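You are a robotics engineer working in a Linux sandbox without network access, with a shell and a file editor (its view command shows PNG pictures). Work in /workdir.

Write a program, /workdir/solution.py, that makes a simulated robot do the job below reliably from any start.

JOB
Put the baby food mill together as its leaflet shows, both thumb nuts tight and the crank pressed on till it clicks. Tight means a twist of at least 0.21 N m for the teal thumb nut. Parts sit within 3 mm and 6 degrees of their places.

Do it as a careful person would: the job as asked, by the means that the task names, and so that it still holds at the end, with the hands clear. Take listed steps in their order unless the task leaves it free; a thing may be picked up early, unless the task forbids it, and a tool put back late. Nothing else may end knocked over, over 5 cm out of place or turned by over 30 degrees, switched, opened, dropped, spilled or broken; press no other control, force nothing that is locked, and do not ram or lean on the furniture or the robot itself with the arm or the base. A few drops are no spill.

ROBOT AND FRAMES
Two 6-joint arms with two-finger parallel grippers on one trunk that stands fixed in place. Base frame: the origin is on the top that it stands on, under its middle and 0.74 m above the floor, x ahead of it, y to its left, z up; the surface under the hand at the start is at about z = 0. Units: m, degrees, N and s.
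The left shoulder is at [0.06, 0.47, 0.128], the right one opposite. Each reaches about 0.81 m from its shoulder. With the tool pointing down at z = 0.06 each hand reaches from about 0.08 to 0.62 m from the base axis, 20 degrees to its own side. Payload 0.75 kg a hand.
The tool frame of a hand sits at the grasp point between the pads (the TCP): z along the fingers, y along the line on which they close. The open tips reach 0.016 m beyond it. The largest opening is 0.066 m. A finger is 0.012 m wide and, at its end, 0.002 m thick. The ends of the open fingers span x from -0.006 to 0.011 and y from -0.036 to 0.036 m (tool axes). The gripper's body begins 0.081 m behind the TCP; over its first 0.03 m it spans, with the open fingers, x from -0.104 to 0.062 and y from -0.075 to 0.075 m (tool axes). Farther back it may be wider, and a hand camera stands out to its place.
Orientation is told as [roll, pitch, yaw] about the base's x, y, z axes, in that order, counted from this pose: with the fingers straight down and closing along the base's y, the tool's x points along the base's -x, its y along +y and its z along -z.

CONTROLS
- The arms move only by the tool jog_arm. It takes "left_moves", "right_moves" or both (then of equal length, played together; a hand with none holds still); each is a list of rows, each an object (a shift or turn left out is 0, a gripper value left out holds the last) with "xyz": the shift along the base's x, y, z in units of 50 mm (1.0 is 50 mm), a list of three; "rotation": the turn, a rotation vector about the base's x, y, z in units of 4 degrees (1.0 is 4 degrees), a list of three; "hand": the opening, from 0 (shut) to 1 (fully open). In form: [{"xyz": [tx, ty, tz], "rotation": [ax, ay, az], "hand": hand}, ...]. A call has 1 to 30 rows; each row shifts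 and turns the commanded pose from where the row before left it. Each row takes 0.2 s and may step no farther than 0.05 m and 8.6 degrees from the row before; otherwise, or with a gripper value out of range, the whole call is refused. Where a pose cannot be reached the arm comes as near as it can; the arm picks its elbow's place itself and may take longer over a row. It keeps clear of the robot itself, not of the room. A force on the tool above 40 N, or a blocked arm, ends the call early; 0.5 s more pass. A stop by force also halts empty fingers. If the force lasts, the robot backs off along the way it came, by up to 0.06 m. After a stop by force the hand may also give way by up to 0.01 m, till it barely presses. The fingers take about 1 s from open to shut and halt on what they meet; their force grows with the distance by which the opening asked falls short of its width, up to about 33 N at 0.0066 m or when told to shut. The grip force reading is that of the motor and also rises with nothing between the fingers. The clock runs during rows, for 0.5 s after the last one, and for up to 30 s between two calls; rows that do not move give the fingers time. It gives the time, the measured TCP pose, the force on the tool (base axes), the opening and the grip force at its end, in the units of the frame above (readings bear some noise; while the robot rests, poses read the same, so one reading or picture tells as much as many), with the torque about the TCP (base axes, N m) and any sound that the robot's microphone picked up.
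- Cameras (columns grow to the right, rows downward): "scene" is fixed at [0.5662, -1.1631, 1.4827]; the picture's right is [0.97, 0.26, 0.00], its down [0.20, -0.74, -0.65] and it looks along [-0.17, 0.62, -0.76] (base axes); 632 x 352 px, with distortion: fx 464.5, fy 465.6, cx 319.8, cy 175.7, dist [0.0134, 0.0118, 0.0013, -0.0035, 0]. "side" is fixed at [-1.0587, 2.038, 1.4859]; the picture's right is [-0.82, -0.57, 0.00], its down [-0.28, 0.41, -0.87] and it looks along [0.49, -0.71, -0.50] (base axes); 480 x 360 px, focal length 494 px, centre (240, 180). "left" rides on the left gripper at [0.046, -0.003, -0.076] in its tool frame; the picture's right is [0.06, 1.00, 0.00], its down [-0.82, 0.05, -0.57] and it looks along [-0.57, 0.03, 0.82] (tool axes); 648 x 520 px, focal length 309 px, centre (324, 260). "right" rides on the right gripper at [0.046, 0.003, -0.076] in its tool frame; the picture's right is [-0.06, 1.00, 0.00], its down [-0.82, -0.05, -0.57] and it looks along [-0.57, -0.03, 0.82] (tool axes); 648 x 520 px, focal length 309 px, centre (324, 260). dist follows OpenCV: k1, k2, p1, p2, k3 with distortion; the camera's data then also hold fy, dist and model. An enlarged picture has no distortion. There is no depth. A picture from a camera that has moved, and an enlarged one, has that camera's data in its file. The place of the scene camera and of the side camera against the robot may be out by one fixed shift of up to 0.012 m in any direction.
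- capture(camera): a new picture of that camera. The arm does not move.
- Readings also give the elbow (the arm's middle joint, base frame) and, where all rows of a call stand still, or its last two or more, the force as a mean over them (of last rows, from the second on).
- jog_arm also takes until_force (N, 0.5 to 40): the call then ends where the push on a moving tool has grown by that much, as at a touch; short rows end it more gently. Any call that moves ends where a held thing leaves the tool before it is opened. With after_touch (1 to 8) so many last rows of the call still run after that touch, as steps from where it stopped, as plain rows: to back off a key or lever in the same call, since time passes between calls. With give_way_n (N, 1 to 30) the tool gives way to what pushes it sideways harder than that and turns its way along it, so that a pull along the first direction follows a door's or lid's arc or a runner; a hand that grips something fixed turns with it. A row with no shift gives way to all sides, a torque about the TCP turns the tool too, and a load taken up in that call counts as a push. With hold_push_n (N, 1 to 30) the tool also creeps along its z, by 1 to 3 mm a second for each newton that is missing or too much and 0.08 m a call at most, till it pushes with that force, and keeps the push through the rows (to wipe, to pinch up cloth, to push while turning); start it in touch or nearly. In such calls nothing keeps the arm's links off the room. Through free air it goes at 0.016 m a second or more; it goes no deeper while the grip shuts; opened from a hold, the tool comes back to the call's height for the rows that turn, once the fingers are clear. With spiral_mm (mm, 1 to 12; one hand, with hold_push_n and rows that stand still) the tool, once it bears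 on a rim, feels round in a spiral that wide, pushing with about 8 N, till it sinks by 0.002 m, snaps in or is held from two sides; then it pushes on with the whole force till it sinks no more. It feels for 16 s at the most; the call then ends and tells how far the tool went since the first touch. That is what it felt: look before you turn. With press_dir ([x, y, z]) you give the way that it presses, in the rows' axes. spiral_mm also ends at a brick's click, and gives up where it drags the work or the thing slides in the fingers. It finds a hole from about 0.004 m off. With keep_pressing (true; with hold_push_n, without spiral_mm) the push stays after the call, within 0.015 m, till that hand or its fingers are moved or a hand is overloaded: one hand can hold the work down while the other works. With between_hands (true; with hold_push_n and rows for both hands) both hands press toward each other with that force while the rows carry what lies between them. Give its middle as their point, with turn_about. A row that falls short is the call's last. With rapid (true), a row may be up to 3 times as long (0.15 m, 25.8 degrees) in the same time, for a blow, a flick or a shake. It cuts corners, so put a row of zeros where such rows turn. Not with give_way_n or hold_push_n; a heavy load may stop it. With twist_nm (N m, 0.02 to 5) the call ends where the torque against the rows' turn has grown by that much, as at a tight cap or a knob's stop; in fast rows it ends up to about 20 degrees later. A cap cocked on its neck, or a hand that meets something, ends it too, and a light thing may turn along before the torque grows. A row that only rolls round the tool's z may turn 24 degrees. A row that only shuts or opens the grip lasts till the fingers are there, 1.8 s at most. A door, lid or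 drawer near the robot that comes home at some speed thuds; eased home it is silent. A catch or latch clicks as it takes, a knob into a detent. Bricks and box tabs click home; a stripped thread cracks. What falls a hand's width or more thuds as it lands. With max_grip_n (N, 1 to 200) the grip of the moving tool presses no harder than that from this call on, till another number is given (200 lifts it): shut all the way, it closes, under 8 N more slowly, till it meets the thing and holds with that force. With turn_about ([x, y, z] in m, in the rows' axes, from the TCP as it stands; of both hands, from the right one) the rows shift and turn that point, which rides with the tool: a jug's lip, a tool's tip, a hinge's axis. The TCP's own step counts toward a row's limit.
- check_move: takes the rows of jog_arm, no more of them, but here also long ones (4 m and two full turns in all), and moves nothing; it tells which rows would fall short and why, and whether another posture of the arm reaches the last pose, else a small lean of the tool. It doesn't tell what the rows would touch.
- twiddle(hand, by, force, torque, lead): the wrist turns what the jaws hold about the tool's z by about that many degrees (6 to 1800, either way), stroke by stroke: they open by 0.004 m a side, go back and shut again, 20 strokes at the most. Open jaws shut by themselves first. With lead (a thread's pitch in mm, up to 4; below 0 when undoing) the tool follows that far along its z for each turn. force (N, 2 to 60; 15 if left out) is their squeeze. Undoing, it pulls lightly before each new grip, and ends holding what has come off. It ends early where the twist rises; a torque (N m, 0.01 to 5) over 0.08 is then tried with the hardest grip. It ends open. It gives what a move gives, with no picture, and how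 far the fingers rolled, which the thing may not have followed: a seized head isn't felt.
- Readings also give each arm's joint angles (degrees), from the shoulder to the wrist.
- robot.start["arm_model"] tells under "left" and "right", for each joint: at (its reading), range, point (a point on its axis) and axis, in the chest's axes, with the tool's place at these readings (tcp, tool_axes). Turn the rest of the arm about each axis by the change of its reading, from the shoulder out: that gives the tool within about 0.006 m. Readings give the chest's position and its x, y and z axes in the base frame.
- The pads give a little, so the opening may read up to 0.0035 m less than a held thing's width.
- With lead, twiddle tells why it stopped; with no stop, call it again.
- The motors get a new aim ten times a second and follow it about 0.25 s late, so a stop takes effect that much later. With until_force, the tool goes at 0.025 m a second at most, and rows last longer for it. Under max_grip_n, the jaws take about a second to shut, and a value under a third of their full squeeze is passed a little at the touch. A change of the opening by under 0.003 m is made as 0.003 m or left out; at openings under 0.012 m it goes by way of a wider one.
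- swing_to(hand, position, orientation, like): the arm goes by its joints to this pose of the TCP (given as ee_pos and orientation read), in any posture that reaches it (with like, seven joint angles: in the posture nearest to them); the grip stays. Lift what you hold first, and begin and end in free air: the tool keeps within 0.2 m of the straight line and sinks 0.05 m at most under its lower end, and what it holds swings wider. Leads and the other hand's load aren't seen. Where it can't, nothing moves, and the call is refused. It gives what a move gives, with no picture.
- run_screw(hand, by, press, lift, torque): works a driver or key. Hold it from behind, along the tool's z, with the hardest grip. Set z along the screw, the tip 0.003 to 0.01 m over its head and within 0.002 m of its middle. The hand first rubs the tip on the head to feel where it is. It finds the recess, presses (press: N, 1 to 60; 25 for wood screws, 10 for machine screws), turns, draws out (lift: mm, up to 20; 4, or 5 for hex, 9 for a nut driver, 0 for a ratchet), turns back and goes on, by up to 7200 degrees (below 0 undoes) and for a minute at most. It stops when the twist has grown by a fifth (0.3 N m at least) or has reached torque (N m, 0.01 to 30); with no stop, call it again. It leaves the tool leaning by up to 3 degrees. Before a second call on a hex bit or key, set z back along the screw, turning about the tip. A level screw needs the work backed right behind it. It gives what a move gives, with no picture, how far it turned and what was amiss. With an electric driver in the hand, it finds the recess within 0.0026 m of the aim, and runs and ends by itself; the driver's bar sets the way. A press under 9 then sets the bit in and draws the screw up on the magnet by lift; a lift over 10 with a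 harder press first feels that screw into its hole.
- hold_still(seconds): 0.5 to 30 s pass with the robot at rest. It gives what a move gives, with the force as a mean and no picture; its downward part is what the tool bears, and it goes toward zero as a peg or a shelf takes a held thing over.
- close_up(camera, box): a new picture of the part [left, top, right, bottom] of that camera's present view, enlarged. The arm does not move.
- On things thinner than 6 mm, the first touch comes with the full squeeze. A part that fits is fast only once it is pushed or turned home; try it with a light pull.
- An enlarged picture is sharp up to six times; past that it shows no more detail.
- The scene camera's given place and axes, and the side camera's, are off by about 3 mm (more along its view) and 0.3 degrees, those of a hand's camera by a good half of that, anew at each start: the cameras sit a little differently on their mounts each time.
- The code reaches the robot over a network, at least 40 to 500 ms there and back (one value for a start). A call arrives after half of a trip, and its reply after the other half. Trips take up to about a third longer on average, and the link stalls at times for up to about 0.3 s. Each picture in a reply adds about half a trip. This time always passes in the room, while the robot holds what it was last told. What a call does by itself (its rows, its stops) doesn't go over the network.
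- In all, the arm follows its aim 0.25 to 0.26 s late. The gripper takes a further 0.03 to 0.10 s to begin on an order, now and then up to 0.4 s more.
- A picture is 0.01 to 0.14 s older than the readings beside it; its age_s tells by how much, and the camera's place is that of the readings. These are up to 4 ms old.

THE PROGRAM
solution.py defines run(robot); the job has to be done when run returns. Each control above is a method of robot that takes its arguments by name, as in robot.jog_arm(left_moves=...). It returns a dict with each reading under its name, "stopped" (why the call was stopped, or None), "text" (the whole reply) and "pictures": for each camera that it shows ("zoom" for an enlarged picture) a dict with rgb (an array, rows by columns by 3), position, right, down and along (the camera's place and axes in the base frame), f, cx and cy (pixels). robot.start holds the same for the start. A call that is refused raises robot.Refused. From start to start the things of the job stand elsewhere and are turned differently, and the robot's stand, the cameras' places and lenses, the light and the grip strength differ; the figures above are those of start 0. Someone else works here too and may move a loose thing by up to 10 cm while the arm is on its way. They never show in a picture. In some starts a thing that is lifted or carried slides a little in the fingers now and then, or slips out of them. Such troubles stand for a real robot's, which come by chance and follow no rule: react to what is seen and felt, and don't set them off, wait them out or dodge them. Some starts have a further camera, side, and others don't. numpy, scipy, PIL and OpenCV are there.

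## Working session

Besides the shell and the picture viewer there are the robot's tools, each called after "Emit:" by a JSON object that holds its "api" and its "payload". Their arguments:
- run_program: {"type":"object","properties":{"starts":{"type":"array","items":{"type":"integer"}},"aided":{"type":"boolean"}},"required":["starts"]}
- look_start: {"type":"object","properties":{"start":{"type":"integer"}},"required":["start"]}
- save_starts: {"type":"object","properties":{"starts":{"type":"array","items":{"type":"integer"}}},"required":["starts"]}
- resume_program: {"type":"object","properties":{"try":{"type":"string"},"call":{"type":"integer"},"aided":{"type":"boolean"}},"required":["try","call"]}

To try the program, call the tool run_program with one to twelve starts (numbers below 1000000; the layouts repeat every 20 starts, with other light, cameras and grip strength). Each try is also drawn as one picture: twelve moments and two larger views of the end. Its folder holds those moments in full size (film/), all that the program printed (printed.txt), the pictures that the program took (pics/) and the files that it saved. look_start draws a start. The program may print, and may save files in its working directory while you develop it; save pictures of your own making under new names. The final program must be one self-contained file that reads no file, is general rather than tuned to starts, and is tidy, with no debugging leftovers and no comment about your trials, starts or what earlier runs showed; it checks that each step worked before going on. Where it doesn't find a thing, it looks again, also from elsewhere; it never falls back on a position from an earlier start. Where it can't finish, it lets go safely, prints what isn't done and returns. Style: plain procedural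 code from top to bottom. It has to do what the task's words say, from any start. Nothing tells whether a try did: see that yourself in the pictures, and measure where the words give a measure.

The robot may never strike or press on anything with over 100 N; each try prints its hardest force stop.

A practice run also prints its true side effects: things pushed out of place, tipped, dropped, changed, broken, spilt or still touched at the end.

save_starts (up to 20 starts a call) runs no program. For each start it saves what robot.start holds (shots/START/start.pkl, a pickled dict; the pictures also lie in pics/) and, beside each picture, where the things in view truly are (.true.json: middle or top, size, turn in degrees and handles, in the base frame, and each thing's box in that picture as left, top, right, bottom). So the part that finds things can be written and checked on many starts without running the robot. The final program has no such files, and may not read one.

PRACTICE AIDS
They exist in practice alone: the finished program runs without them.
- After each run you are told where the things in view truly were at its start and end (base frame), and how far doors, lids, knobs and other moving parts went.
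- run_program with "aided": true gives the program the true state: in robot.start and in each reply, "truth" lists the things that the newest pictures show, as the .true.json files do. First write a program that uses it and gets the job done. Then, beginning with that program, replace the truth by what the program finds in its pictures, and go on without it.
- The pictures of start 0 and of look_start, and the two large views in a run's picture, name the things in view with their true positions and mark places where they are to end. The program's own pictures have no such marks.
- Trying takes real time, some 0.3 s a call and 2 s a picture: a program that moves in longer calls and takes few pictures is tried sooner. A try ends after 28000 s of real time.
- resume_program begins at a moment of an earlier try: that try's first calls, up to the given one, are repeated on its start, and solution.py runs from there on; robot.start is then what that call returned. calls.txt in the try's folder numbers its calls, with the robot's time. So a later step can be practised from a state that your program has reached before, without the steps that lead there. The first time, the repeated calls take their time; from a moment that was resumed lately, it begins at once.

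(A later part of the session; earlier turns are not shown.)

```bash
cd /workdir; cat src/c_vision.py src/d_arm.py
```

```text
# ---------------------------------------------------------------- pictures and edge fitting

# Each colour's hue, the spread of it, its least saturation and how far its hue drifts in glare.
HUES = dict(teal=(177, 20, 0.36, 0), green=(100, 26, 0.36, 0), orange=(23, 11, 0.5, 4), yellow=(49, 12, 0.36, 3), red=(358, 11, 0.42, 0))


def ramp(value, low, high):
    return np.clip((value - low) / (high - low), 0, 1)


def view_of(picture, gains=(1, 1, 1)):
    """A picture with its camera and, for each colour of the parts, a map of how well the pixels match it."""
    raw = cv2.GaussianBlur(np.asarray(picture['rgb'], np.float32) / 255, (0, 0), 0.8)
    rgb = np.minimum(raw * (1 + (np.float32(gains) - 1) * ramp(raw.min(2, keepdims=True), 0.97, 0.8)), 1)
    hue, saturation, value = cv2.split(cv2.cvtColor(rgb, cv2.COLOR_RGB2HSV))
    maps = np.zeros((len(COLOURS),) + hue.shape, np.float32)
    glare = ramp(raw.max(2), 0.82, 0.97)
    for colour, (centre, spread, least, drift) in HUES.items():
        off = np.abs((hue - centre - drift * glare + 180) % 360 - 180) - abs(drift) * glare
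        maps[COLOURS.index(colour)] = (ramp(off, spread + 6, spread - 2) * ramp(saturation / least + 0.35 * glare, 0.8, 1.2)
                                       * ramp(value, 0.05, 0.11))
    warm = rgb[..., 0] - np.maximum(rgb[..., 2] + 0.01, rgb[..., 1] - 0.035)
    maps[COLOURS.index('cream')] = (ramp(warm + ramp(value, 0.85, 0.97) * 0.04, -0.01, 0.02) * ramp(saturation, 0.42, 0.3)
                                    * ramp(value, 0.25, 0.4))
    red, green, blue = cv2.split(cv2.GaussianBlur(rgb, (0, 0), 1.2) + 0.02)
    maps[COLOURS.index('tray')] = ramp(blue / green, 0.97, 1.03) * ramp(blue / red, 1.02, 1.08) * ramp(saturation, 0.45, 0.35)
    maps[COLOURS.index('steel')] = (ramp(red / green, 0.93, 0.97) * ramp(blue / red, 1.08, 1.03) * ramp(saturation, 0.45, 0.35)
                                    * ramp(value, 0.2, 0.3))
    u, _, vt = np.linalg.svd(np.c_[picture['right'], picture['down'], picture['along']])
    return dict(raw=raw, lab=cv2.cvtColor(rgb, cv2.COLOR_RGB2Lab), maps=maps, camera=frame(picture['position'], u @ vt),
                f=picture['f'], centre=np.array([picture['cx'] - 0.5, picture['cy'] - 0.5]), size=np.array(hue.shape[::-1]))


def pixels(view, points):
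    local = apply(inv(view['camera']), points)
    return view['centre'] + view['f'] * local[..., :2] / np.maximum(local[..., 2:], 1e-3)


def rays(view, spots):
    """Directions through pixels, in the camera's axes, of depth one."""
    spots = np.atleast_2d(spots)
    return np.c_[(spots - view['centre']) / view['f'], np.ones(len(spots))]


def cast(view, bodies, spots):
    """Depth, colour, normal and body number of what each pixel should show."""
    through = rays(view, spots).astype(np.float32)
    depth, colour = np.full(len(through), 9.0), np.zeros(len(through), int)
    normal, owner = np.zeros((len(through), 3)), np.full(len(through), -1)
    for number, (mesh, pose) in enumerate(bodies):
        T = inv(view['camera']) @ pose
        points, normals = apply(T, mesh['points']), mesh['normals'] @ T[:3, :3].T
        near = np.arange(len(through))
        if points[:, 2].min() > 0.002:
            flat = points[:, :2] / points[:, 2:]
            near = np.flatnonzero(np.all((through[:, :2] >= flat.min(0)) & (through[:, :2] <= flat.max(0)), 1))
        offset = np.sum(normals * points[mesh['faces'][:, 0]], 1)
        front = np.flatnonzero(offset < 0)
        a, b, c = points[mesh['faces'][front].T]
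        inside = np.ones((len(near), len(front)), bool)
        for p, q in ((a, b), (b, c), (c, a)):
            inside &= through[near] @ np.cross(p, q).T.astype(np.float32) <= 0
        ray, face = np.nonzero(inside)
        ray, face = near[ray], front[face]
        far = offset[face] / np.minimum(np.sum(normals[face] * through[ray], 1), -1e-9)
        order = np.argsort(-far)
        order = order[far[order] < depth[ray[order]]]
        ray, face = ray[order], face[order]
        depth[ray], colour[ray], normal[ray], owner[ray] = far[order], mesh['colours'][face], normals[face], number
    return depth, colour, normal, owner


def outline(view, bodies, others, most):
    """Points on the edges of the bodies that the view should show, with the way across them and the colours beside."""
    ends = []
    for mesh, pose in bodies:
        eye = apply(inv(pose), view['camera'][:3, 3])
        facing = np.sum(mesh['normals'] * (eye - mesh['points'][mesh['faces'][:, 0]]), 1) > 0
        one, two = facing[mesh['sides'].T]
        ends.append(apply(pose, mesh['points'][mesh['edges'][(one != two) | (one & mesh['crease'])]]))
    ends = np.vstack(ends)
    ends = ends[apply(inv(view['camera']), ends)[..., 2].min(1) > 0.01]
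    flat = pixels(view, ends)
    shown = np.all((flat.max(1) > 0) & (flat.min(1) < view['size']), 1)
    ends, flat = ends[shown], flat[shown]
    along = flat[:, 1] - flat[:, 0]
    run = np.r_[0, np.cumsum(np.minimum(np.linalg.norm(along, axis=1), view['size'][0]))]
    marks = np.arange(0.5, run[-1], max(2.5, run[-1] / most))
    k = np.searchsorted(run, marks) - 1
    share = ((marks - run[k]) / (run[k + 1] - run[k]))[:, None]
    points = ends[k, 0] * (1 - share) + ends[k, 1] * share
    across = unit(along[k][:, ::-1] * (1, -1))
    spots = pixels(view, points)
    shown = np.all((spots > 4) & (spots < view['size'] - 5), 1)
    points, across, spots = points[shown], across[shown], spots[shown]
    depth, colour, normal, owner = (x.reshape(2, len(spots), *x.shape[1:]) for x in
                                    cast(view, bodies + others, np.r_[spots - 0.7 * across, spots + 0.7 * across]))
    distance = apply(inv(view['camera']), points)[:, 2]
    pixel = distance / view['f']
    grazing = np.abs(np.sum(normal * unit(rays(view, spots)), 2))
    touching = np.abs(depth - distance) < 0.3 * MM + 1.5 * pixel / np.maximum(grazing, 0.12)
    seen = np.any(touching & (owner >= 0) & (owner < len(bodies)), 0) & np.all(touching | (depth > distance), 0)
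    jump = ~touching.all(0) | (colour[0] != colour[1])
    keep = seen & (jump | (np.sum(normal[0] * normal[1], 1) < 0.85))
    return dict(points=points[keep], across=across[keep], spots=spots[keep], colours=colour[:, keep], jump=jump[keep])


def edge_candidates(view, line, reach):
    """For each outline point, the three best edges across it: their offsets in pixels and their weights."""
    steps = np.arange(-reach - 4, reach + 5, dtype=np.float32)
    grid = (line['spots'][:, None] + line['across'][:, None] * steps[:, None]).astype(np.float32)
    side = (line['across'][:, None, ::-1] * (1.2, -1.2)).astype(np.float32)

    def sample(image):
        return sum(cv2.remap(image, grid + k * side, None, cv2.INTER_LINEAR, borderMode=cv2.BORDER_REPLICATE)
                   for k in (-1, 0, 1)) / 3

    lab = sample(view['lab'])
    slope = np.linalg.norm(lab[:, 2:] - lab[:, :-2], axis=2)[:, 2:-2]
    before, now, after = slope[:, :-2], slope[:, 1:-1], slope[:, 2:]
    first, second = line['colours']
    gate = np.where((first == second)[:, None], 0.15, np.full(now.shape, 0.3))
    known = np.zeros(len(first), bool)
    for colour in np.unique(line['colours']):
        if COLOURS[colour] in HUES or COLOURS[colour] == 'cream':
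            match = sample(view['maps'][colour])
            low = np.maximum(match[:, :-8], match[:, 2:-6]), np.minimum(match[:, :-8], match[:, 2:-6])
            high = np.maximum(match[:, 8:], match[:, 6:-2]), np.minimum(match[:, 8:], match[:, 6:-2])
            score = np.where(((first == colour) & (second == colour))[:, None], 0.35 * low[0] * high[0],
                             np.where((first == colour)[:, None], low[0] * (1 - 0.9 * high[1]), high[0] * (1 - 0.9 * low[1])))
            here = (first == colour) | (second == colour)
            gate[here] = np.maximum(gate[here] * known[here, None], score[here])
            known |= here
    weight = np.where((now >= before) & (now > after), np.maximum(gate, 0.08) * now ** 2 / (now ** 2 + 16), 0)
    fine = 0.5 * (after - before) / np.maximum(2 * now - before - after, 1e-6)
    best = np.argsort(-weight * np.exp(-0.5 * (steps[4:-4] / reach) ** 2), axis=1)[:, :3]
    return np.take_along_axis(steps[4:-4] + np.clip(fine, -0.5, 0.5), best, 1), np.take_along_axis(weight, best, 1)


def fit(views, bodies, others, origin, spread, search, most=900):
    """Move the bodies as one until their edges lie on those of the views.

    spread is the doubt about the three shifts (mm) and turns (degrees) in the frame origin, search how far off (mm) an
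    edge is first sought. Gives the move, the share of the colour edges that were found, and the remaining doubt."""
    prior = np.diag(1 / np.r_[np.array(spread[:3]) * MM, np.radians(spread[3:])] ** 2)
    state, information, share = np.eye(4), prior, 0.0
    widths = [search * MM * 0.55 ** k for k in range(9) if search * 0.55 ** k > 0.9] + [0.8 * MM] * 2
    for width in widths:
        now = origin @ state
        moved = [(mesh, now @ inv(origin) @ pose) for mesh, pose in bodies]
        rows = []
        for view in views:
            line = outline(view, moved, others, most)
            if len(line['points']) < 8:
                continue
            local = apply(inv(view['camera']), line['points'])
            scale = local[:, 2] / view['f']
            offsets, weights = edge_candidates(view, line, int(np.clip(width / np.median(scale), 3, 70)))
            pull = np.c_[line['across'], -np.sum(line['across'] * local[:, :2], 1) / local[:, 2]]
            pull = pull @ view['camera'][:3, :3].T @ now[:3, :3]
            rows.append((np.c_[pull, np.cross(apply(inv(now), line['points']), pull)], offsets * scale[:, None], weights,
                         scale, np.where(line['colours'][0] != line['colours'][1], 1, 0.3 * line['jump'])))
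        if not rows:
            return np.eye(4), 0.0, np.linalg.inv(prior)
        J, offsets, weights, scale, border = (np.concatenate(x) for x in zip(*rows))
        step = np.zeros(6)
        for sigma in width * np.array([0.7, 0.6, 0.5, 0.4, 0.3, 0.25, 0.2]):
            sigma = np.maximum(sigma, 0.8 * scale)[:, None]
            miss = offsets - (J @ step)[:, None]
            like = weights * np.exp(-0.5 * (miss / sigma) ** 2)
            belief = like / (like.sum(1, keepdims=True) + 0.04) * weights / sigma ** 2 * min(1, 60 / len(J))
            information = J.T @ (J * belief.sum(1)[:, None]) + prior
            step = np.linalg.solve(information, J.T @ np.sum(belief * offsets, 1) - prior @ step_of(state))
        state = state @ motion(step)
        found = np.any((np.abs(miss) < np.maximum(0.6 * MM, 1.5 * scale)[:, None]) & (weights > 0.1 * border[:, None]), 1)
        share = found @ border / max(border.sum(), 15)
    return origin @ state @ inv(origin), share, np.linalg.inv(information)


def silhouette(view, bodies, colour=None, shrink=1):
    """The pixels that the bodies, or their faces of one colour, cover."""
    mask = np.zeros(view['size'][::-1] // shrink, np.uint8)
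    for mesh, pose in bodies:
        eye = apply(inv(pose), view['camera'][:3, 3])
        use = np.sum(mesh['normals'] * (eye - mesh['points'][mesh['faces'][:, 0]]), 1) > 0
        if colour:
            use &= mesh['colours'] == COLOURS.index(colour)
        flat = np.clip((pixels(view, apply(pose, mesh['points'])) + 0.5) / shrink - 0.5, -3000, 3000)
        for triangle in np.round(flat[mesh['faces'][use]] * 8).astype(np.int32):
            cv2.fillConvexPoly(mask, triangle, 1, shift=3)
    return mask


# ---------------------------------------------------------------- the arms

HANDS = ('left', 'right')
SIDE = {'left': 1, 'right': -1}
OTHER = {'left': 'right', 'right': 'left'}
JOINTS = [0, 1, 3, 4, 5, 6]
OPEN = 66
state = {}
arms = {}


class Trouble(Exception):
    """A step did not go as it should."""


def call(control, **arguments):
    reply = getattr(state['robot'], control)(**arguments)
    if 'left_ee_pos' in reply:
        state['reply'] = reply
    return reply


def set_up(robot):
    state.update(robot=robot, reply=robot.start)
    chest = frame(robot.start['chest position'], np.array(robot.start['chest axes']).T)
    for hand in HANDS:
        model = robot.start['arm_model'][hand]
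        u, _, vt = np.linalg.svd(np.array(model['tool_axes']).T)
        arms[hand] = dict(at=np.radians(model['at'])[JOINTS], limits=np.radians(model['range'])[JOINTS],
                          axes=unit(np.array(model['axis'])[JOINTS]) @ chest[:3, :3].T,
                          points=apply(chest, model['point'])[JOINTS], tool=chest @ frame(model['tcp'], u @ vt),
                          offsets=np.zeros(6), footing=np.eye(4), base=np.eye(4), mount=np.eye(4), fingers=np.zeros(6),
                          trim=np.zeros(6), gains=np.ones(3), held=None)
        view = view_of(robot.start['pictures'][hand])
        arms[hand].update(lens=inv(read_pose(hand)) @ view['camera'], size=view['size'], f=view['f'], command=joints(hand))


def chain(hand, q):
    """The tool's pose for these joint angles, its Jacobian and the joints' places."""
    arm, T, axes, points = arms[hand], np.eye(4), [], []
    for axis, point, change in zip(arm['axes'], arm['points'], q - arm['at']):
        axes.append(T[:3, :3] @ axis)
        points.append(T[:3, :3] @ point + T[:3, 3])
        R = cv2.Rodrigues(axis * change)[0]
        T = T @ frame(point - R @ point, R)
    T, axes, points = T @ arm['tool'], np.array(axes), np.array(points)
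    return T, np.r_[np.cross(axes, T[:3, 3] - points).T, axes.T], points


def read_pose(hand):
    axes = Rotation.from_euler('xyz', state['reply'][hand + '_orientation'], degrees=True).as_matrix()
    return frame(state['reply'][hand + '_ee_pos'], axes) @ DOWN


def joints(hand, read=None):
    """The joint angles, made finer with a reading of the tool's pose."""
    q = np.radians(state['reply'][hand + '_joint angles'])[JOINTS]
    T, J, _ = chain(hand, q)
    return q + np.linalg.solve(J.T @ J + 1e-5 * np.eye(6), J.T @ gap(T, read_pose(hand) if read is None else read))


def tool(hand, q=None):
    """Where the tool truly is, by the calibration."""
    q = joints(hand) if q is None else q
    return arms[hand]['base'] @ chain(hand, q + arms[hand]['offsets'])[0]


def opening(hand):
    return int(round(state['reply'][hand + '_grip_width'] / MM))


def posture(hand, pose, near=None, margin=6):
    """Joint readings that put the tool at this pose, or None where the arm cannot get there with ease."""
    arm = arms[hand]
    goal = inv(arm['base']) @ pose
    if near is None:
        q = np.radians([0.0, 10, 80, 0, 80, 0])
        T, J, points = chain(hand, q)
        wrist = goal[:3, 3] - goal[:3, 2] * np.linalg.norm(T[:3, 3] - points[4]) - points[1]
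        if np.linalg.norm(wrist) > np.linalg.norm(points[2] - points[1]) + np.linalg.norm(points[4] - points[2]):
            return None
        q[0] = (np.arctan2(wrist[1], wrist[0]) - np.arctan2(*(points[4] - points[1])[1::-1])) * J[5, 0]
        T, J, _ = chain(hand, q)
        twist = Rotation.from_matrix(goal[:3, :3] @ T[:3, :3].T).as_quat()
        q[5] = 2 * np.arctan2(twist[:3] @ J[3:, 5], twist[3])
    else:
        q = near + arm['offsets']
    for _ in range(20):
        T, J, _ = chain(hand, q)
        miss = gap(T, goal)
        if np.abs(miss).max() < 2e-5:
            break
        step = np.linalg.solve(J.T @ J + 1e-5 * np.eye(6), J.T @ miss)
        q = q + step * min(1, 0.6 / np.abs(step).max())
    else:
        return None
    q = (q - arm['offsets'] + np.pi) % (2 * np.pi) - np.pi
    inside = np.all((q > arm['limits'][:, 0] + np.radians(margin)) & (q < arm['limits'][:, 1] - np.radians(margin)))
    elbow, roll, pitch = np.degrees(q[2:5])
    return q if inside and 18 + margin < elbow < 158 - margin and abs(roll) < 110 - margin and pitch > 12 + margin else None


def lag(hand, q, direction):
    """How far the command has to lead each joint: by its sag and, in the direction of travel, by its friction."""
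    T, J, points = chain(hand, q)
    centres = np.array([points[1] + points[2], points[2] + points[4], points[4] + T[:3, 3]]) / 2
    load = np.array([sum(J[3:, j] @ np.cross(centre - points[j], UP * weight)
                         for last, centre, weight in zip((1, 2, 4), centres, (7.8, 7.5, 7.5)) if j <= last) for j in range(6)])
    friction = np.array([0.12, 0.06, 0.05, 0.13, 0.13, 0.08]) + 0.1 * np.abs(load)
    return np.radians(np.array([0, 0.14, 0.13, 0.5, 0.3, 0]) * load + direction * friction) + arms[hand]['trim']


def send(hand, path, **options):
    """Command these joint angles one after the other, as rows of the tool. Tells whether all were carried out."""
    arm, rows, ends = arms[hand], [], [arms[hand]['command']]
    for q in path:
        start = ends[-1]
        step = gap(chain(hand, start)[0], chain(hand, q)[0])
        count = int(max(np.linalg.norm(step[:3]) / 0.047, np.degrees(np.linalg.norm(step[3:])) / 8.2)) + 1
        for k in range(1, count + 1):
            ends.append(start + (q - start) * k / count)
            step = gap(chain(hand, ends[-2])[0], chain(hand, ends[-1])[0])
            rows.append({'xyz': (step[:3] / 0.05).tolist(), 'rotation': (np.degrees(step[3:]) / 4).tolist()})
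    for first in range(0, len(rows), 30):
        reply = call('jog_arm', **{hand + '_moves': rows[first:first + 30]}, **options)
        arm['command'] = ends[min(first + 30, len(rows))]
        if reply['stopped'] or 'out of reach' in reply['text']:
            arm['command'] = joints(hand)
            return False
    return True


def spaced(hand, start, end, speed):
    """Joint angles from start to end, a row's step apart, easing in and out."""
    poses = [chain(hand, start + (end - start) * s)[0] for s in np.linspace(0, 1, 5)]
    steps = np.array([gap(a, b) for a, b in zip(poses, poses[1:])]) * 4
    count = int(np.ceil(max(np.linalg.norm(steps[:, :3], axis=1).max() / (0.2 * speed),
                            np.degrees(np.linalg.norm(steps[:, 3:], axis=1).max()) / 7)))
    pace = np.ones(max(count, 1)) if count < 4 else np.r_[0.35, 0.7, np.ones(count - 2), 0.7, 0.35]
    return [start + (end - start) * s for s in np.cumsum(pace) / pace.sum()]


def drive(hand, path, learn=0.3):
    """Follow the joint angles, taking up the joints' play on the way and letting it go at the end."""
    before = [joints(hand)] * 3 + path
    aims = [q + lag(hand, q, np.clip((q - past) / np.radians(0.06), -1, 1)) for q, past in zip(path, before)]
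    done = send(hand, aims + [aims[-1], path[-1] + lag(hand, path[-1], 0)])
    if done:
        arms[hand]['trim'] = np.clip(arms[hand]['trim'] + learn * (path[-1] - joints(hand)), -0.012, 0.012)
    return done


def glide(hand, pose, speed=0.06, learn=0.3, within=1):
    """Move the tool in a straight line, and nudge it until it is within a distance of the pose.

    Gives what is left of the way: a shift and a rotation vector."""
    start, path = tool(hand), [joints(hand)]
    step = gap(start, pose)
    count = int(max(np.linalg.norm(step[:3]) / (0.2 * speed), np.degrees(np.linalg.norm(step[3:])) / 5)) + 1
    for k in range(1, count + 1):
        path.append(posture(hand, nudged(start, step * k / count), path[-1], 0))
        if path[-1] is None:
            raise Trouble(f'the {hand} arm is at the end of its reach')
    drive(hand, path[1:], learn)
    for _ in range(3):
        if within < np.linalg.norm(gap(tool(hand), pose)[:3]) < 6 * MM:
            send(hand, [arms[hand]['command'] + path[-1] - joints(hand)])
    return gap(tool(hand), pose)


def pointing(position, yaw=0, pitch=0, roll=0):
    return frame(position) @ turn('z', yaw) @ turn('y', pitch) @ turn('x', roll) @ DOWN


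def grip(hand, width, force=200):
    call('jog_arm', **{hand + '_moves': [{'hand': min(width / OPEN, 1)}]}, max_grip_n=force)
```

```bash
cd /workdir; cat src/e_room.py src/f_survey.py
```

```text
# ---------------------------------------------------------------- keeping clear

# The stand's pose and the parts on it, the kinds still wanted, the things that lie about and where the last part was seen.
world = dict(stand=None, fitted=[], wanted=[], loose=[], trays=[], last=np.zeros(3))


def mill(pose=None):
    """The stand and what has been put on it, as kinds and poses."""
    pose = world['stand'] if pose is None else pose
    return [] if pose is None else [(kind, pose @ seat) for kind, seat in [('stand', np.eye(4))] + world['fitted']]


def bodies(things):
    return [(MESHES[kind], pose) for kind, pose in things]


def lying(but=None):
    return [(thing['kind'], thing['pose']) for thing in world['loose'] if thing is not but]


def carried(hands=HANDS):
    return [(arms[hand]['held']['kind'], tool(hand) @ arms[hand]['held']['grip']) for hand in hands if arms[hand]['held']]


@lru_cache(None)
def trunk():
    """Points on the robot's mast and on the feet of its arms."""
    drums = [(np.zeros(3), 45, 600)] + [(arms[hand]['points'][0] * (1, 1, 0), r, h) for hand in HANDS for r, h in ((110, 20), (65, 170))]
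    return np.vstack([at + cloud_of(solid(lathe('other', [(0, 0), (r, 0), (r, h), (0, h)], sides=16)), 12 * MM) for at, r, h in drums])


def scenery(but=None):
    """Points on all that stands still."""
    return np.vstack([trunk()] + [apply(pose, cloud(kind)) for kind, pose in mill() + lying(but) + world['trays']])


def obstacles(hand):
    """Points on all that this hand has to keep clear of."""
    other = OTHER[hand]
    places = chain(other, joints(other))[2]
    forearm = np.linspace(places[2], places[4], 20)[:, None] + 0.04 * np.r_[np.eye(3), -np.eye(3)]
    return np.vstack([scenery(), apply(tool(other), hand_cloud()), forearm.reshape(-1, 3)]
                     + [apply(pose, cloud(kind)) for kind, pose in carried([other])])


def floor(points):
    """The height of the table or tray under each point."""
    height = np.zeros(len(points))
    for _, pose in world['trays']:
        height[np.all(np.abs(apply(inv(pose), points)[:, :2]) < (0.130, 0.115), 1)] = TRAY_FLOOR
    return height


def room_ahead(points):
    """How far the points stay short of the leaflet and the pillar, which stand behind the work."""
    if world['stand'] is None:
        return 0.46 - points[:, 0]
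    x, y, z = (points - world['stand'][:3, 3]).T
    leaflet = np.max([0.18 + 0.7 * z - x, -0.11 - y, y - 0.36], 0)
    return np.minimum(leaflet, np.max([0.23 - x, -0.31 - y, y + 0.1], 0))


def clearance(pose, width, points, load=()):
    """The room round a hand at this pose, and round the shells of its load; 30 mm at the most."""
    local = apply(inv(pose), points)
    local = local[np.linalg.norm(local + (0, 0, 0.05), axis=1) < 0.23]
    least = 0.03
    for corners, planes, margin in hand_model(width)['shells'] + list(load):
        near = local[np.all((local > corners.min(0) - 0.035) & (local < corners.max(0) + 0.035), 1)]
        placed = apply(pose, corners)
        least = min(least, (near @ planes[:, :3].T + planes[:, 3]).max(1).min(initial=1) - margin,
                    np.min(placed[:, 2] - floor(placed) + MM) * 2 - margin, room_ahead(placed).min() - margin)
    return least


def lifted(hand, q, height):
    """Joint angles for the tool higher up, drawn in towards the shoulder as far as the reach demands."""
    pose = tool(hand, q)
    inward = unit((arms[hand]['points'][1] - pose[:3, 3]) * (1, 1, 0))
    for pull in (0, 0.03, 0.07, 0.12):
        higher = posture(hand, frame(UP * height + inward * pull) @ pose, q, 2)
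        if higher is not None:
            return higher
    return q


def travel(hand, goal):
    """Take the arm to these joint angles, over whatever is in the way."""
    arms[hand]['base'] = arms[hand]['footing']
    start, points, held = joints(hand), obstacles(hand), arms[hand]['held']
    load = [shell_of(apply(held['grip'], MESHES[held['kind']]['points']), 0)] if held else []

    def room(q):
        return clearance(tool(hand, q), opening(hand), points, load)

    first, last = room(start), room(goal)
    best = (-1, None)
    for up, down in sorted(product((0, 0.04, 0.09, 0.15, 0.22), repeat=2), key=sum):
        stops = [start] + [lifted(hand, q, height) for q, height in ((start, up), (goal, down)) if height] + [goal]
        path = [q for a, b in zip(stops, stops[1:]) for q in spaced(hand, a, b, 0.16)]
        spare = 1
        for q in (q for a, b in zip([start] + path, path) for q in ((a + b) / 2, b)):
            away = [np.linalg.norm(gap(tool(hand, q), tool(hand, end)) * (1, 1, 0.3, 0.1, 0.1, 0.1)) for end in (start, goal)]
            spare = min(spare, room(q) - min(0.02, first + 0.3 * away[0] - 2 * MM, last + 0.3 * away[1] - 2 * MM))
            if spare < best[0]:
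                break
        if spare > best[0]:
            best = (spare, path)
        if spare >= 0:
            break
    if best[0] < -0.012:
        raise Trouble(f'the {hand} hand finds no free way')
    if not drive(hand, best[1], learn=0):
        raise Trouble(f'the {hand} hand was stopped on its way')


def park(hand):
    pose = pointing((0.24, 0.36 * SIDE[hand], 0.26), -30 * SIDE[hand])
    if np.linalg.norm(gap(tool(hand), pose)[:3]) > 0.02:
        travel(hand, posture(hand, pose))


def wake(hand):
    """Rise a little by an absolute order, after which the arm's command is known exactly."""
    q = lifted(hand, joints(hand), 0.03)
    pose = chain(hand, q)[0] @ DOWN
    call('swing_to', hand=hand, position=pose[:3, 3].tolist(),
         orientation=Rotation.from_matrix(pose[:3, :3]).as_euler('xyz', degrees=True).tolist())
    arms[hand]['command'] = q


# ---------------------------------------------------------------- looking

def lens(hand):
    """The camera's pose in the tool frame."""
    return arms[hand]['mount'] @ arms[hand]['lens']


def look(hand, point=None, span=None):
    """A view from this hand: all of it, or enlarged to a span round a point."""
    size, f = arms[hand]['size'], arms[hand]['f']
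    local = None if point is None else apply(inv(tool(hand) @ lens(hand)), point)
    share = 1 if point is None else max(span / max(local[2], 0.01) * f / size[1], 1 / 6)
    if share > 0.8:
        picture = call('capture', camera=hand)['pictures'][hand]
    else:
        half = size * share / 2
        spot = np.clip(size / 2 + f * local[:2] / local[2], half, size - half)
        picture = call('close_up', camera=hand, box=np.r_[spot - half, spot + half].round().astype(int).tolist())['pictures']['zoom']
    view = view_of(picture, arms[hand]['gains'])
    q = joints(hand, view['camera'] @ inv(arms[hand]['lens']))
    view.update(hand=hand, q=q, tool=tool(hand, q), camera=tool(hand, q) @ lens(hand))
    view['hands'] = [(hand_model(opening(hand))['fingers'], view['tool']),
                     (hand_model(opening(OTHER[hand]))['whole'], tool(OTHER[hand]))]
    return view


def vantages(hand, point, distance, ways, more=np.zeros((0, 3))):
    """Joint angles from which the camera has the point in the free part of its picture.

    Each way is an elevation, a bearing away from the arm's own and a spin about the line of sight, in degrees."""
    points = np.vstack([obstacles(hand), more])
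    bearing = np.degrees(np.arctan2(*(point - arms[hand]['points'][0])[1::-1]))
    for elevation, swing, spin in ways:
        sight = frame(point) @ turn('z', bearing + swing) @ turn('y', elevation - 90) @ DOWN @ frame((0, 0, -distance))
        pose = sight @ turn('z', spin) @ turn('y', 14) @ frame(-lens(hand)[:3, 3])
        q = posture(hand, pose)
        if q is not None and clearance(pose, opening(hand), points) > 0.02:
            yield q


def face(hand, point, distance, elevations=(80, 68, 56, 45), swings=(0, 30, -30, 60, -60), spin=0):
    """Bring the camera to look at the point. Tells whether it could."""
    ways = [(elevation, swing, spin) for elevation in elevations for swing in swings]
    for q in vantages(hand, np.asarray(point, float), distance, ways):
        travel(hand, q)
        return True
    return False


def on_plane(view, spots, height):
    through = rays(view, spots) @ view['camera'][:3, :3].T
    return view['camera'][:3, 3] + through * (height - view['camera'][2, 3]) / np.minimum(through[:, 2:], -1e-3)


def on_table(point):
    """Whether a part could lie here: not on the robot, not on the leaflet and not beyond the hands' reach."""
    behind = world['stand'] is not None and room_ahead(np.array([point * (1, 1, 0)]))[0] < 0
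    on_robot = np.hypot(*point[:2]) < 0.06 or any(np.hypot(*(point - arms[hand]['points'][0])[:2]) < 0.105 for hand in HANDS)
    return -0.1 < point[0] < 0.62 and abs(point[1]) < 0.58 and not behind and not on_robot


def patches(view, kind, known):
    """Where patches of the kind's colour lie that the known things do not explain, the largest first."""
    wanted = view['maps'][COLOURS.index(KINDS[kind][0])] > 0.5
    wanted &= cv2.dilate(silhouette(view, bodies(known), KINDS[kind][0]) | silhouette(view, view['hands']), np.ones((9, 9))) == 0
    _, labels, stats, spots = cv2.connectedComponentsWithStats(cv2.morphologyEx(wanted.astype(np.uint8), cv2.MORPH_CLOSE, np.ones((5, 5))))
    found = []
    for area, spot in sorted(zip(stats[1:, 4], spots[1:].tolist()), reverse=True):
        point = on_plane(view, spot, 0.015)[0]
        area *= (apply(inv(view['camera']), point)[2] / view['f']) ** 2
        if on_table(point) and 0.012 < area / extent(kind) ** 2 < 1.2:
            found.append(point)
    return found


def recognise(view, kind, point, known, doubt=(3, 6)):
    """The pose in which a part of this kind best explains the picture near the point, with a score up to one.

    doubt is that about its height (mm) and its lean (degrees)."""
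    colour, is_round, downs = KINDS[kind]
    mesh, others = MESHES[kind], view['hands'] + bodies(known)
    shrink = int(np.clip(extent(kind) / 40 * view['f'] / np.linalg.norm(view['camera'][:3, 3] - point), 1, 8))
    size = tuple(view['size'] // shrink)
    seen = cv2.resize(view['maps'][COLOURS.index(colour), :size[1] * shrink, :size[0] * shrink], size, interpolation=cv2.INTER_AREA)
    free = 1.0 - (silhouette(view, view['hands'], None, shrink) | silhouette(view, bodies(known), colour, shrink))
    votes = np.pad(((2 * seen - 1) * free).astype(np.float32), 12)
    guesses = []
    for number, down in enumerate(downs):
        for yaw in range(0, 1 if is_round and not down[0] else 360, 18):
            pose = frame((*point[:2], 2 * MM)) @ turn('z', yaw) @ resting(kind, down)
            mask = silhouette(view, [(mesh, pose)], colour, shrink)
            x, y, w, h = cv2.boundingRect(mask)
            if w:
                fits = cv2.matchTemplate(votes[y:y + h + 24, x:x + w + 24], mask[y:y + h, x:x + w].astype(np.float32), cv2.TM_CCORR)
                _, score, _, shift = cv2.minMaxLoc(fits)
                spot = pixels(view, middle(kind, pose))
                a, b = on_plane(view, [spot, spot + shrink * (np.array(shift) - 12)], middle(kind, pose)[2])
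                guesses.append((score, number, frame(b - a) @ pose))
    guesses.sort(key=lambda guess: -guess[0])
    tried, best = [], (0.0, None)
    for score, number, pose in guesses:
        if tried.count(number) < 2 and score > 0.4 * guesses[0][0]:
            tried.append(number)
            move, share, _ = fit([view], [(mesh, pose)], others, frame(middle(kind, pose)), (8, 8, doubt[0], doubt[1], doubt[1], 15),
                                 max(4, extent(kind) / MM / 18), 400)
            score = share * overlap(view, kind, move @ pose, others) * (0.88 if number else 1)
            best = max(best, (score, move @ pose), key=lambda pair: pair[0])
    return best


def overlap(view, kind, pose, others):
    """How much of a part's own colour shows where it should, and no more of it just round about; from zero to one."""
    colour = COLOURS.index(KINDS[kind][0])
    flat = pixels(view, apply(pose, MESHES[kind]['points']))
    low, high = flat.min(0) - 0.12 * np.ptp(flat, axis=0), flat.max(0) + 0.12 * np.ptp(flat, axis=0)
    spots = np.stack(np.meshgrid(*np.linspace(np.maximum(low, 0), np.minimum(high, view['size'] - 1), 44).T), -1).reshape(-1, 2)
    spots = spots[np.all((spots >= 0) & (spots <= view['size'] - 1), 1)]
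    _, colours, _, owner = cast(view, [(MESHES[kind], pose)] + others, spots)
    seen = view['maps'][colour][tuple(spots.round().astype(int).T[::-1])]
    own = (owner == 0) & (colours == colour)
    return float(seen[own].sum() / max(own.sum() + seen[owner < 0].sum(), 8))


# ---------------------------------------------------------------- calibration

TABLE = np.array([0.89, 1.0, 0.85])


def balance(hand, view):
    """Set the camera's white balance by the pale green of the table."""
    spots = np.mgrid[:view['size'][0]:4, :view['size'][1]:4].reshape(2, -1).T
    colours = view['raw'][spots[:, 1], spots[:, 0]]
    near = np.linalg.norm(on_plane(view, spots, 0) - (0.25, 0, 0), axis=1) < 0.24
    colours = colours[near & (colours.max(1) < 0.95) & (colours.max(1) > 0.25) & (colours.min(1) > 0.65 * colours.max(1))]
    if len(colours) > 200:
        greenness = colours[:, 1] / (colours[:, 0] + colours[:, 2])
        table = np.median(colours[greenness > np.percentile(greenness, 60)], 0)
        arms[hand]['gains'] = np.clip(TABLE * table[1] / table, 0.85, 1.15)


def find_stand(hand, swing):
    """The first sight of the stand, with a camera whose place is only roughly known."""
    for x, y in ((0.28, 0.04), (0.28, 0.2), (0.28, -0.12), (0.16, 0.04), (0.38, 0.04)):
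        if face(hand, (x, y, 0.03), 0.4, (66, 56, 46), (swing, 0)):
            view = look(hand)
            for point in patches(view, 'stand', [])[:2]:
                score, pose = recognise(view, 'stand', point, [], (20, 6))
                if score > 0.3:
                    return view, pose if pose[1, 0] < 0 else pose @ turn('z', 180)
    raise Trouble('the stand is not to be seen')


def adjust(sightings):
    """Find the joint offsets, the arms' footings and the stand's place that best agree with all sights of the stand."""
    doubt = np.r_[np.radians([2.5] * 6), [3 * MM] * 3, np.radians([0.3] * 3), [0.5 * MM] * 3, np.radians([0.2] * 3)]
    first = world['stand']

    def misses(x):
        world['stand'] = frame((*(first[:2, 3] + x[36:38] * 0.1), 0)) @ turn('z', np.degrees(np.arctan2(first[1, 0], first[0, 0]) + x[38]))
        for hand, values in zip(HANDS, x[:36].reshape(2, 18) * doubt):
            arms[hand].update(offsets=values[:6], footing=motion(values[6:12]), base=motion(values[6:12]),
                              mount=motion(values[12:] + arms[hand]['fingers']))
        return np.concatenate([x] + [weight @ step_of(inv(world['stand']) @ tool(hand, q) @ lens(hand) @ seen)
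                                     for hand, q, seen, weight in sightings])

    misses(least_squares(misses, np.zeros(39), max_nfev=8).x)


def calibrate(hand, earlier):
    """Let the hand look at the stand from several sides, and at its own fingertips. Gives all sightings so far."""
    shifts = []
    for swing in (0, 25, -25):
        sightings = []
        for way in (None, (75, 0, 0), (60, 0, 0), (60, 35, 50), (65, -30, -55), (44, -30, 0), (44, 35, -15)):
            if way is None:
                view, pose = find_stand(hand, swing)
                balance(hand, view)
            elif face(hand, middle('stand', world['stand']) - 0.02 * UP, 0.31, (way[0], way[0] - 12, way[0] - 22), (way[1], way[1] / 2, 0), way[2]):
                view, pose = look(hand), world['stand']
            else:
                continue
            move = fit([view], [(hand_model(OPEN)['blades'], view['tool'])], [], view['tool'], (3, 3, 3, 0.1, 0.1, 0.1), 6)[0]
            shifts.append(step_of(inv(view['tool']) @ inv(move) @ view['tool'] @ arms[hand]['mount']))
            arms[hand]['fingers'] = np.r_[np.median(shifts, 0)[:3], 0, 0, 0]
            if way:
                pose = fit([view], bodies(mill(pose)), view['hands'], pose, (4, 4, 4, 1, 1, 1), 8)[0] @ pose
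            move, share, doubt = fit([view], bodies(mill(pose)), view['hands'], pose, (20, 20, 20, 5, 5, 5), 2)
            if share > 0.5 and (way is None or np.linalg.norm(gap(world['stand'], move @ pose) * (1, 1, 1, 0.2, 0.2, 0.2)) < 0.012):
                doubt += np.diag(np.r_[[0.3 * MM] * 3, np.radians([0.1] * 3)] ** 2)
                sightings.append((hand, view['q'], inv(view['camera']) @ move @ pose, np.linalg.cholesky(np.linalg.inv(doubt)).T))
                world['stand'] = world['stand'] if earlier or way else pose
                adjust(earlier + sightings)
            elif way is None:
                break
        if len(sightings) > 3:
            return earlier + sightings
    raise Trouble(f'the {hand} camera does not see the stand well enough')


# ---------------------------------------------------------------- finding the parts

def sweep(hand, places):
    """Views from above of these places on the table."""
    for x, y in places:
        ahead = -np.degrees(np.arctan2(y - arms[hand]['points'][0, 1], x - arms[hand]['points'][0, 0]))
        if face(hand, (x, y, 0), 0.36, (82, 72, 62, 50), (ahead, ahead / 2, 0)):
            yield look(hand)


def find_tray(hand, views):
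    """Note where the tray on this hand's side lies, since its rim is in the fingers' way."""
    cell = 2 * MM
    grid = np.stack(np.meshgrid(np.arange(0.05, 0.6, cell), np.arange(0, 0.55, cell) * SIDE[hand], 6 * MM, indexing='ij'), -1)[:, :, 0]
    votes = np.zeros(grid.shape[:2], np.float32)
    for view in views:
        image = (2 * view['maps'][COLOURS.index('tray')] - 1) * (1 - silhouette(view, view['hands'] + bodies(mill() + lying())))
        votes += cv2.remap(image, pixels(view, grid).astype(np.float32), None, cv2.INTER_LINEAR)
    best = (0.3, None)
    for yaw in range(-20, 21):
        offsets = apply(turn('z', -yaw), np.mgrid[-85:86, -85:86, :1].reshape(3, -1).T * (cell, cell * SIDE[hand], 0))
        inside = np.all(np.abs(offsets[:, :2]) < (0.130, 0.115), 1).reshape(171, 171)
        _, score, _, (j, i) = cv2.minMaxLoc(cv2.filter2D(np.clip(votes, -1, 1), -1, np.float32(inside / inside.sum()), borderType=cv2.BORDER_CONSTANT))
        best = max(best, (score, frame(grid[i, j] * (1, 1, 0)) @ turn('z', yaw)), key=lambda pair: pair[0])
    if best[1] is not None:
        world['trays'].append((hand + ' tray', best[1]))


def in_plain_view(view, kind, pose):
    spots = pixels(view, apply(pose, cloud(kind)[::len(cloud(kind)) // 40]))
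    spots = spots[np.all((spots > 0) & (spots < view['size']), 1)]
    depth = cast(view, view['hands'] + bodies(mill()), spots)[0]
    return np.sum(depth > apply(inv(view['camera']), pose[:3, 3])[2]) > 36


def take_stock(view):
    """Bring the list of loose parts up to date with what the view shows."""
    known = view['hands'] + bodies(mill())
    world['loose'] = [thing for thing in world['loose']
                      if not in_plain_view(view, thing['kind'], thing['pose']) or overlap(view, thing['kind'], thing['pose'], known) > 0.12]
    seen = []
    for kind in world['wanted']:
        for point in patches(view, kind, mill())[:6]:
            score, pose = recognise(view, kind, point, mill())
            if score > 0.25 and on_table(middle(kind, pose)):
                seen.append(dict(kind=kind, pose=pose, score=score))
    for thing in seen:
        note(thing)


def note(thing):
    """Add a sighting to the loose parts, unless a better one lies in the same place."""
    centre = middle(thing['kind'], thing['pose'])
    rivals = [other for other in world['loose']
              if np.linalg.norm(middle(other['kind'], other['pose']) - centre) < 0.4 * min(extent(thing['kind']), extent(other['kind']))]
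    if all(other['score'] < thing['score'] + 0.15 * (other['kind'] == thing['kind']) for other in rivals):
        world['loose'] = [other for other in world['loose'] if not any(other is rival for rival in rivals)] + [thing]


def survey(hand):
    """Look over this hand's side of the table."""
    views = []
    for view in sweep(hand, [(x, 0.28 * SIDE[hand]) for x in (0.13, 0.28, 0.43)]):
        take_stock(view)
        views.append(view)
    return views
```

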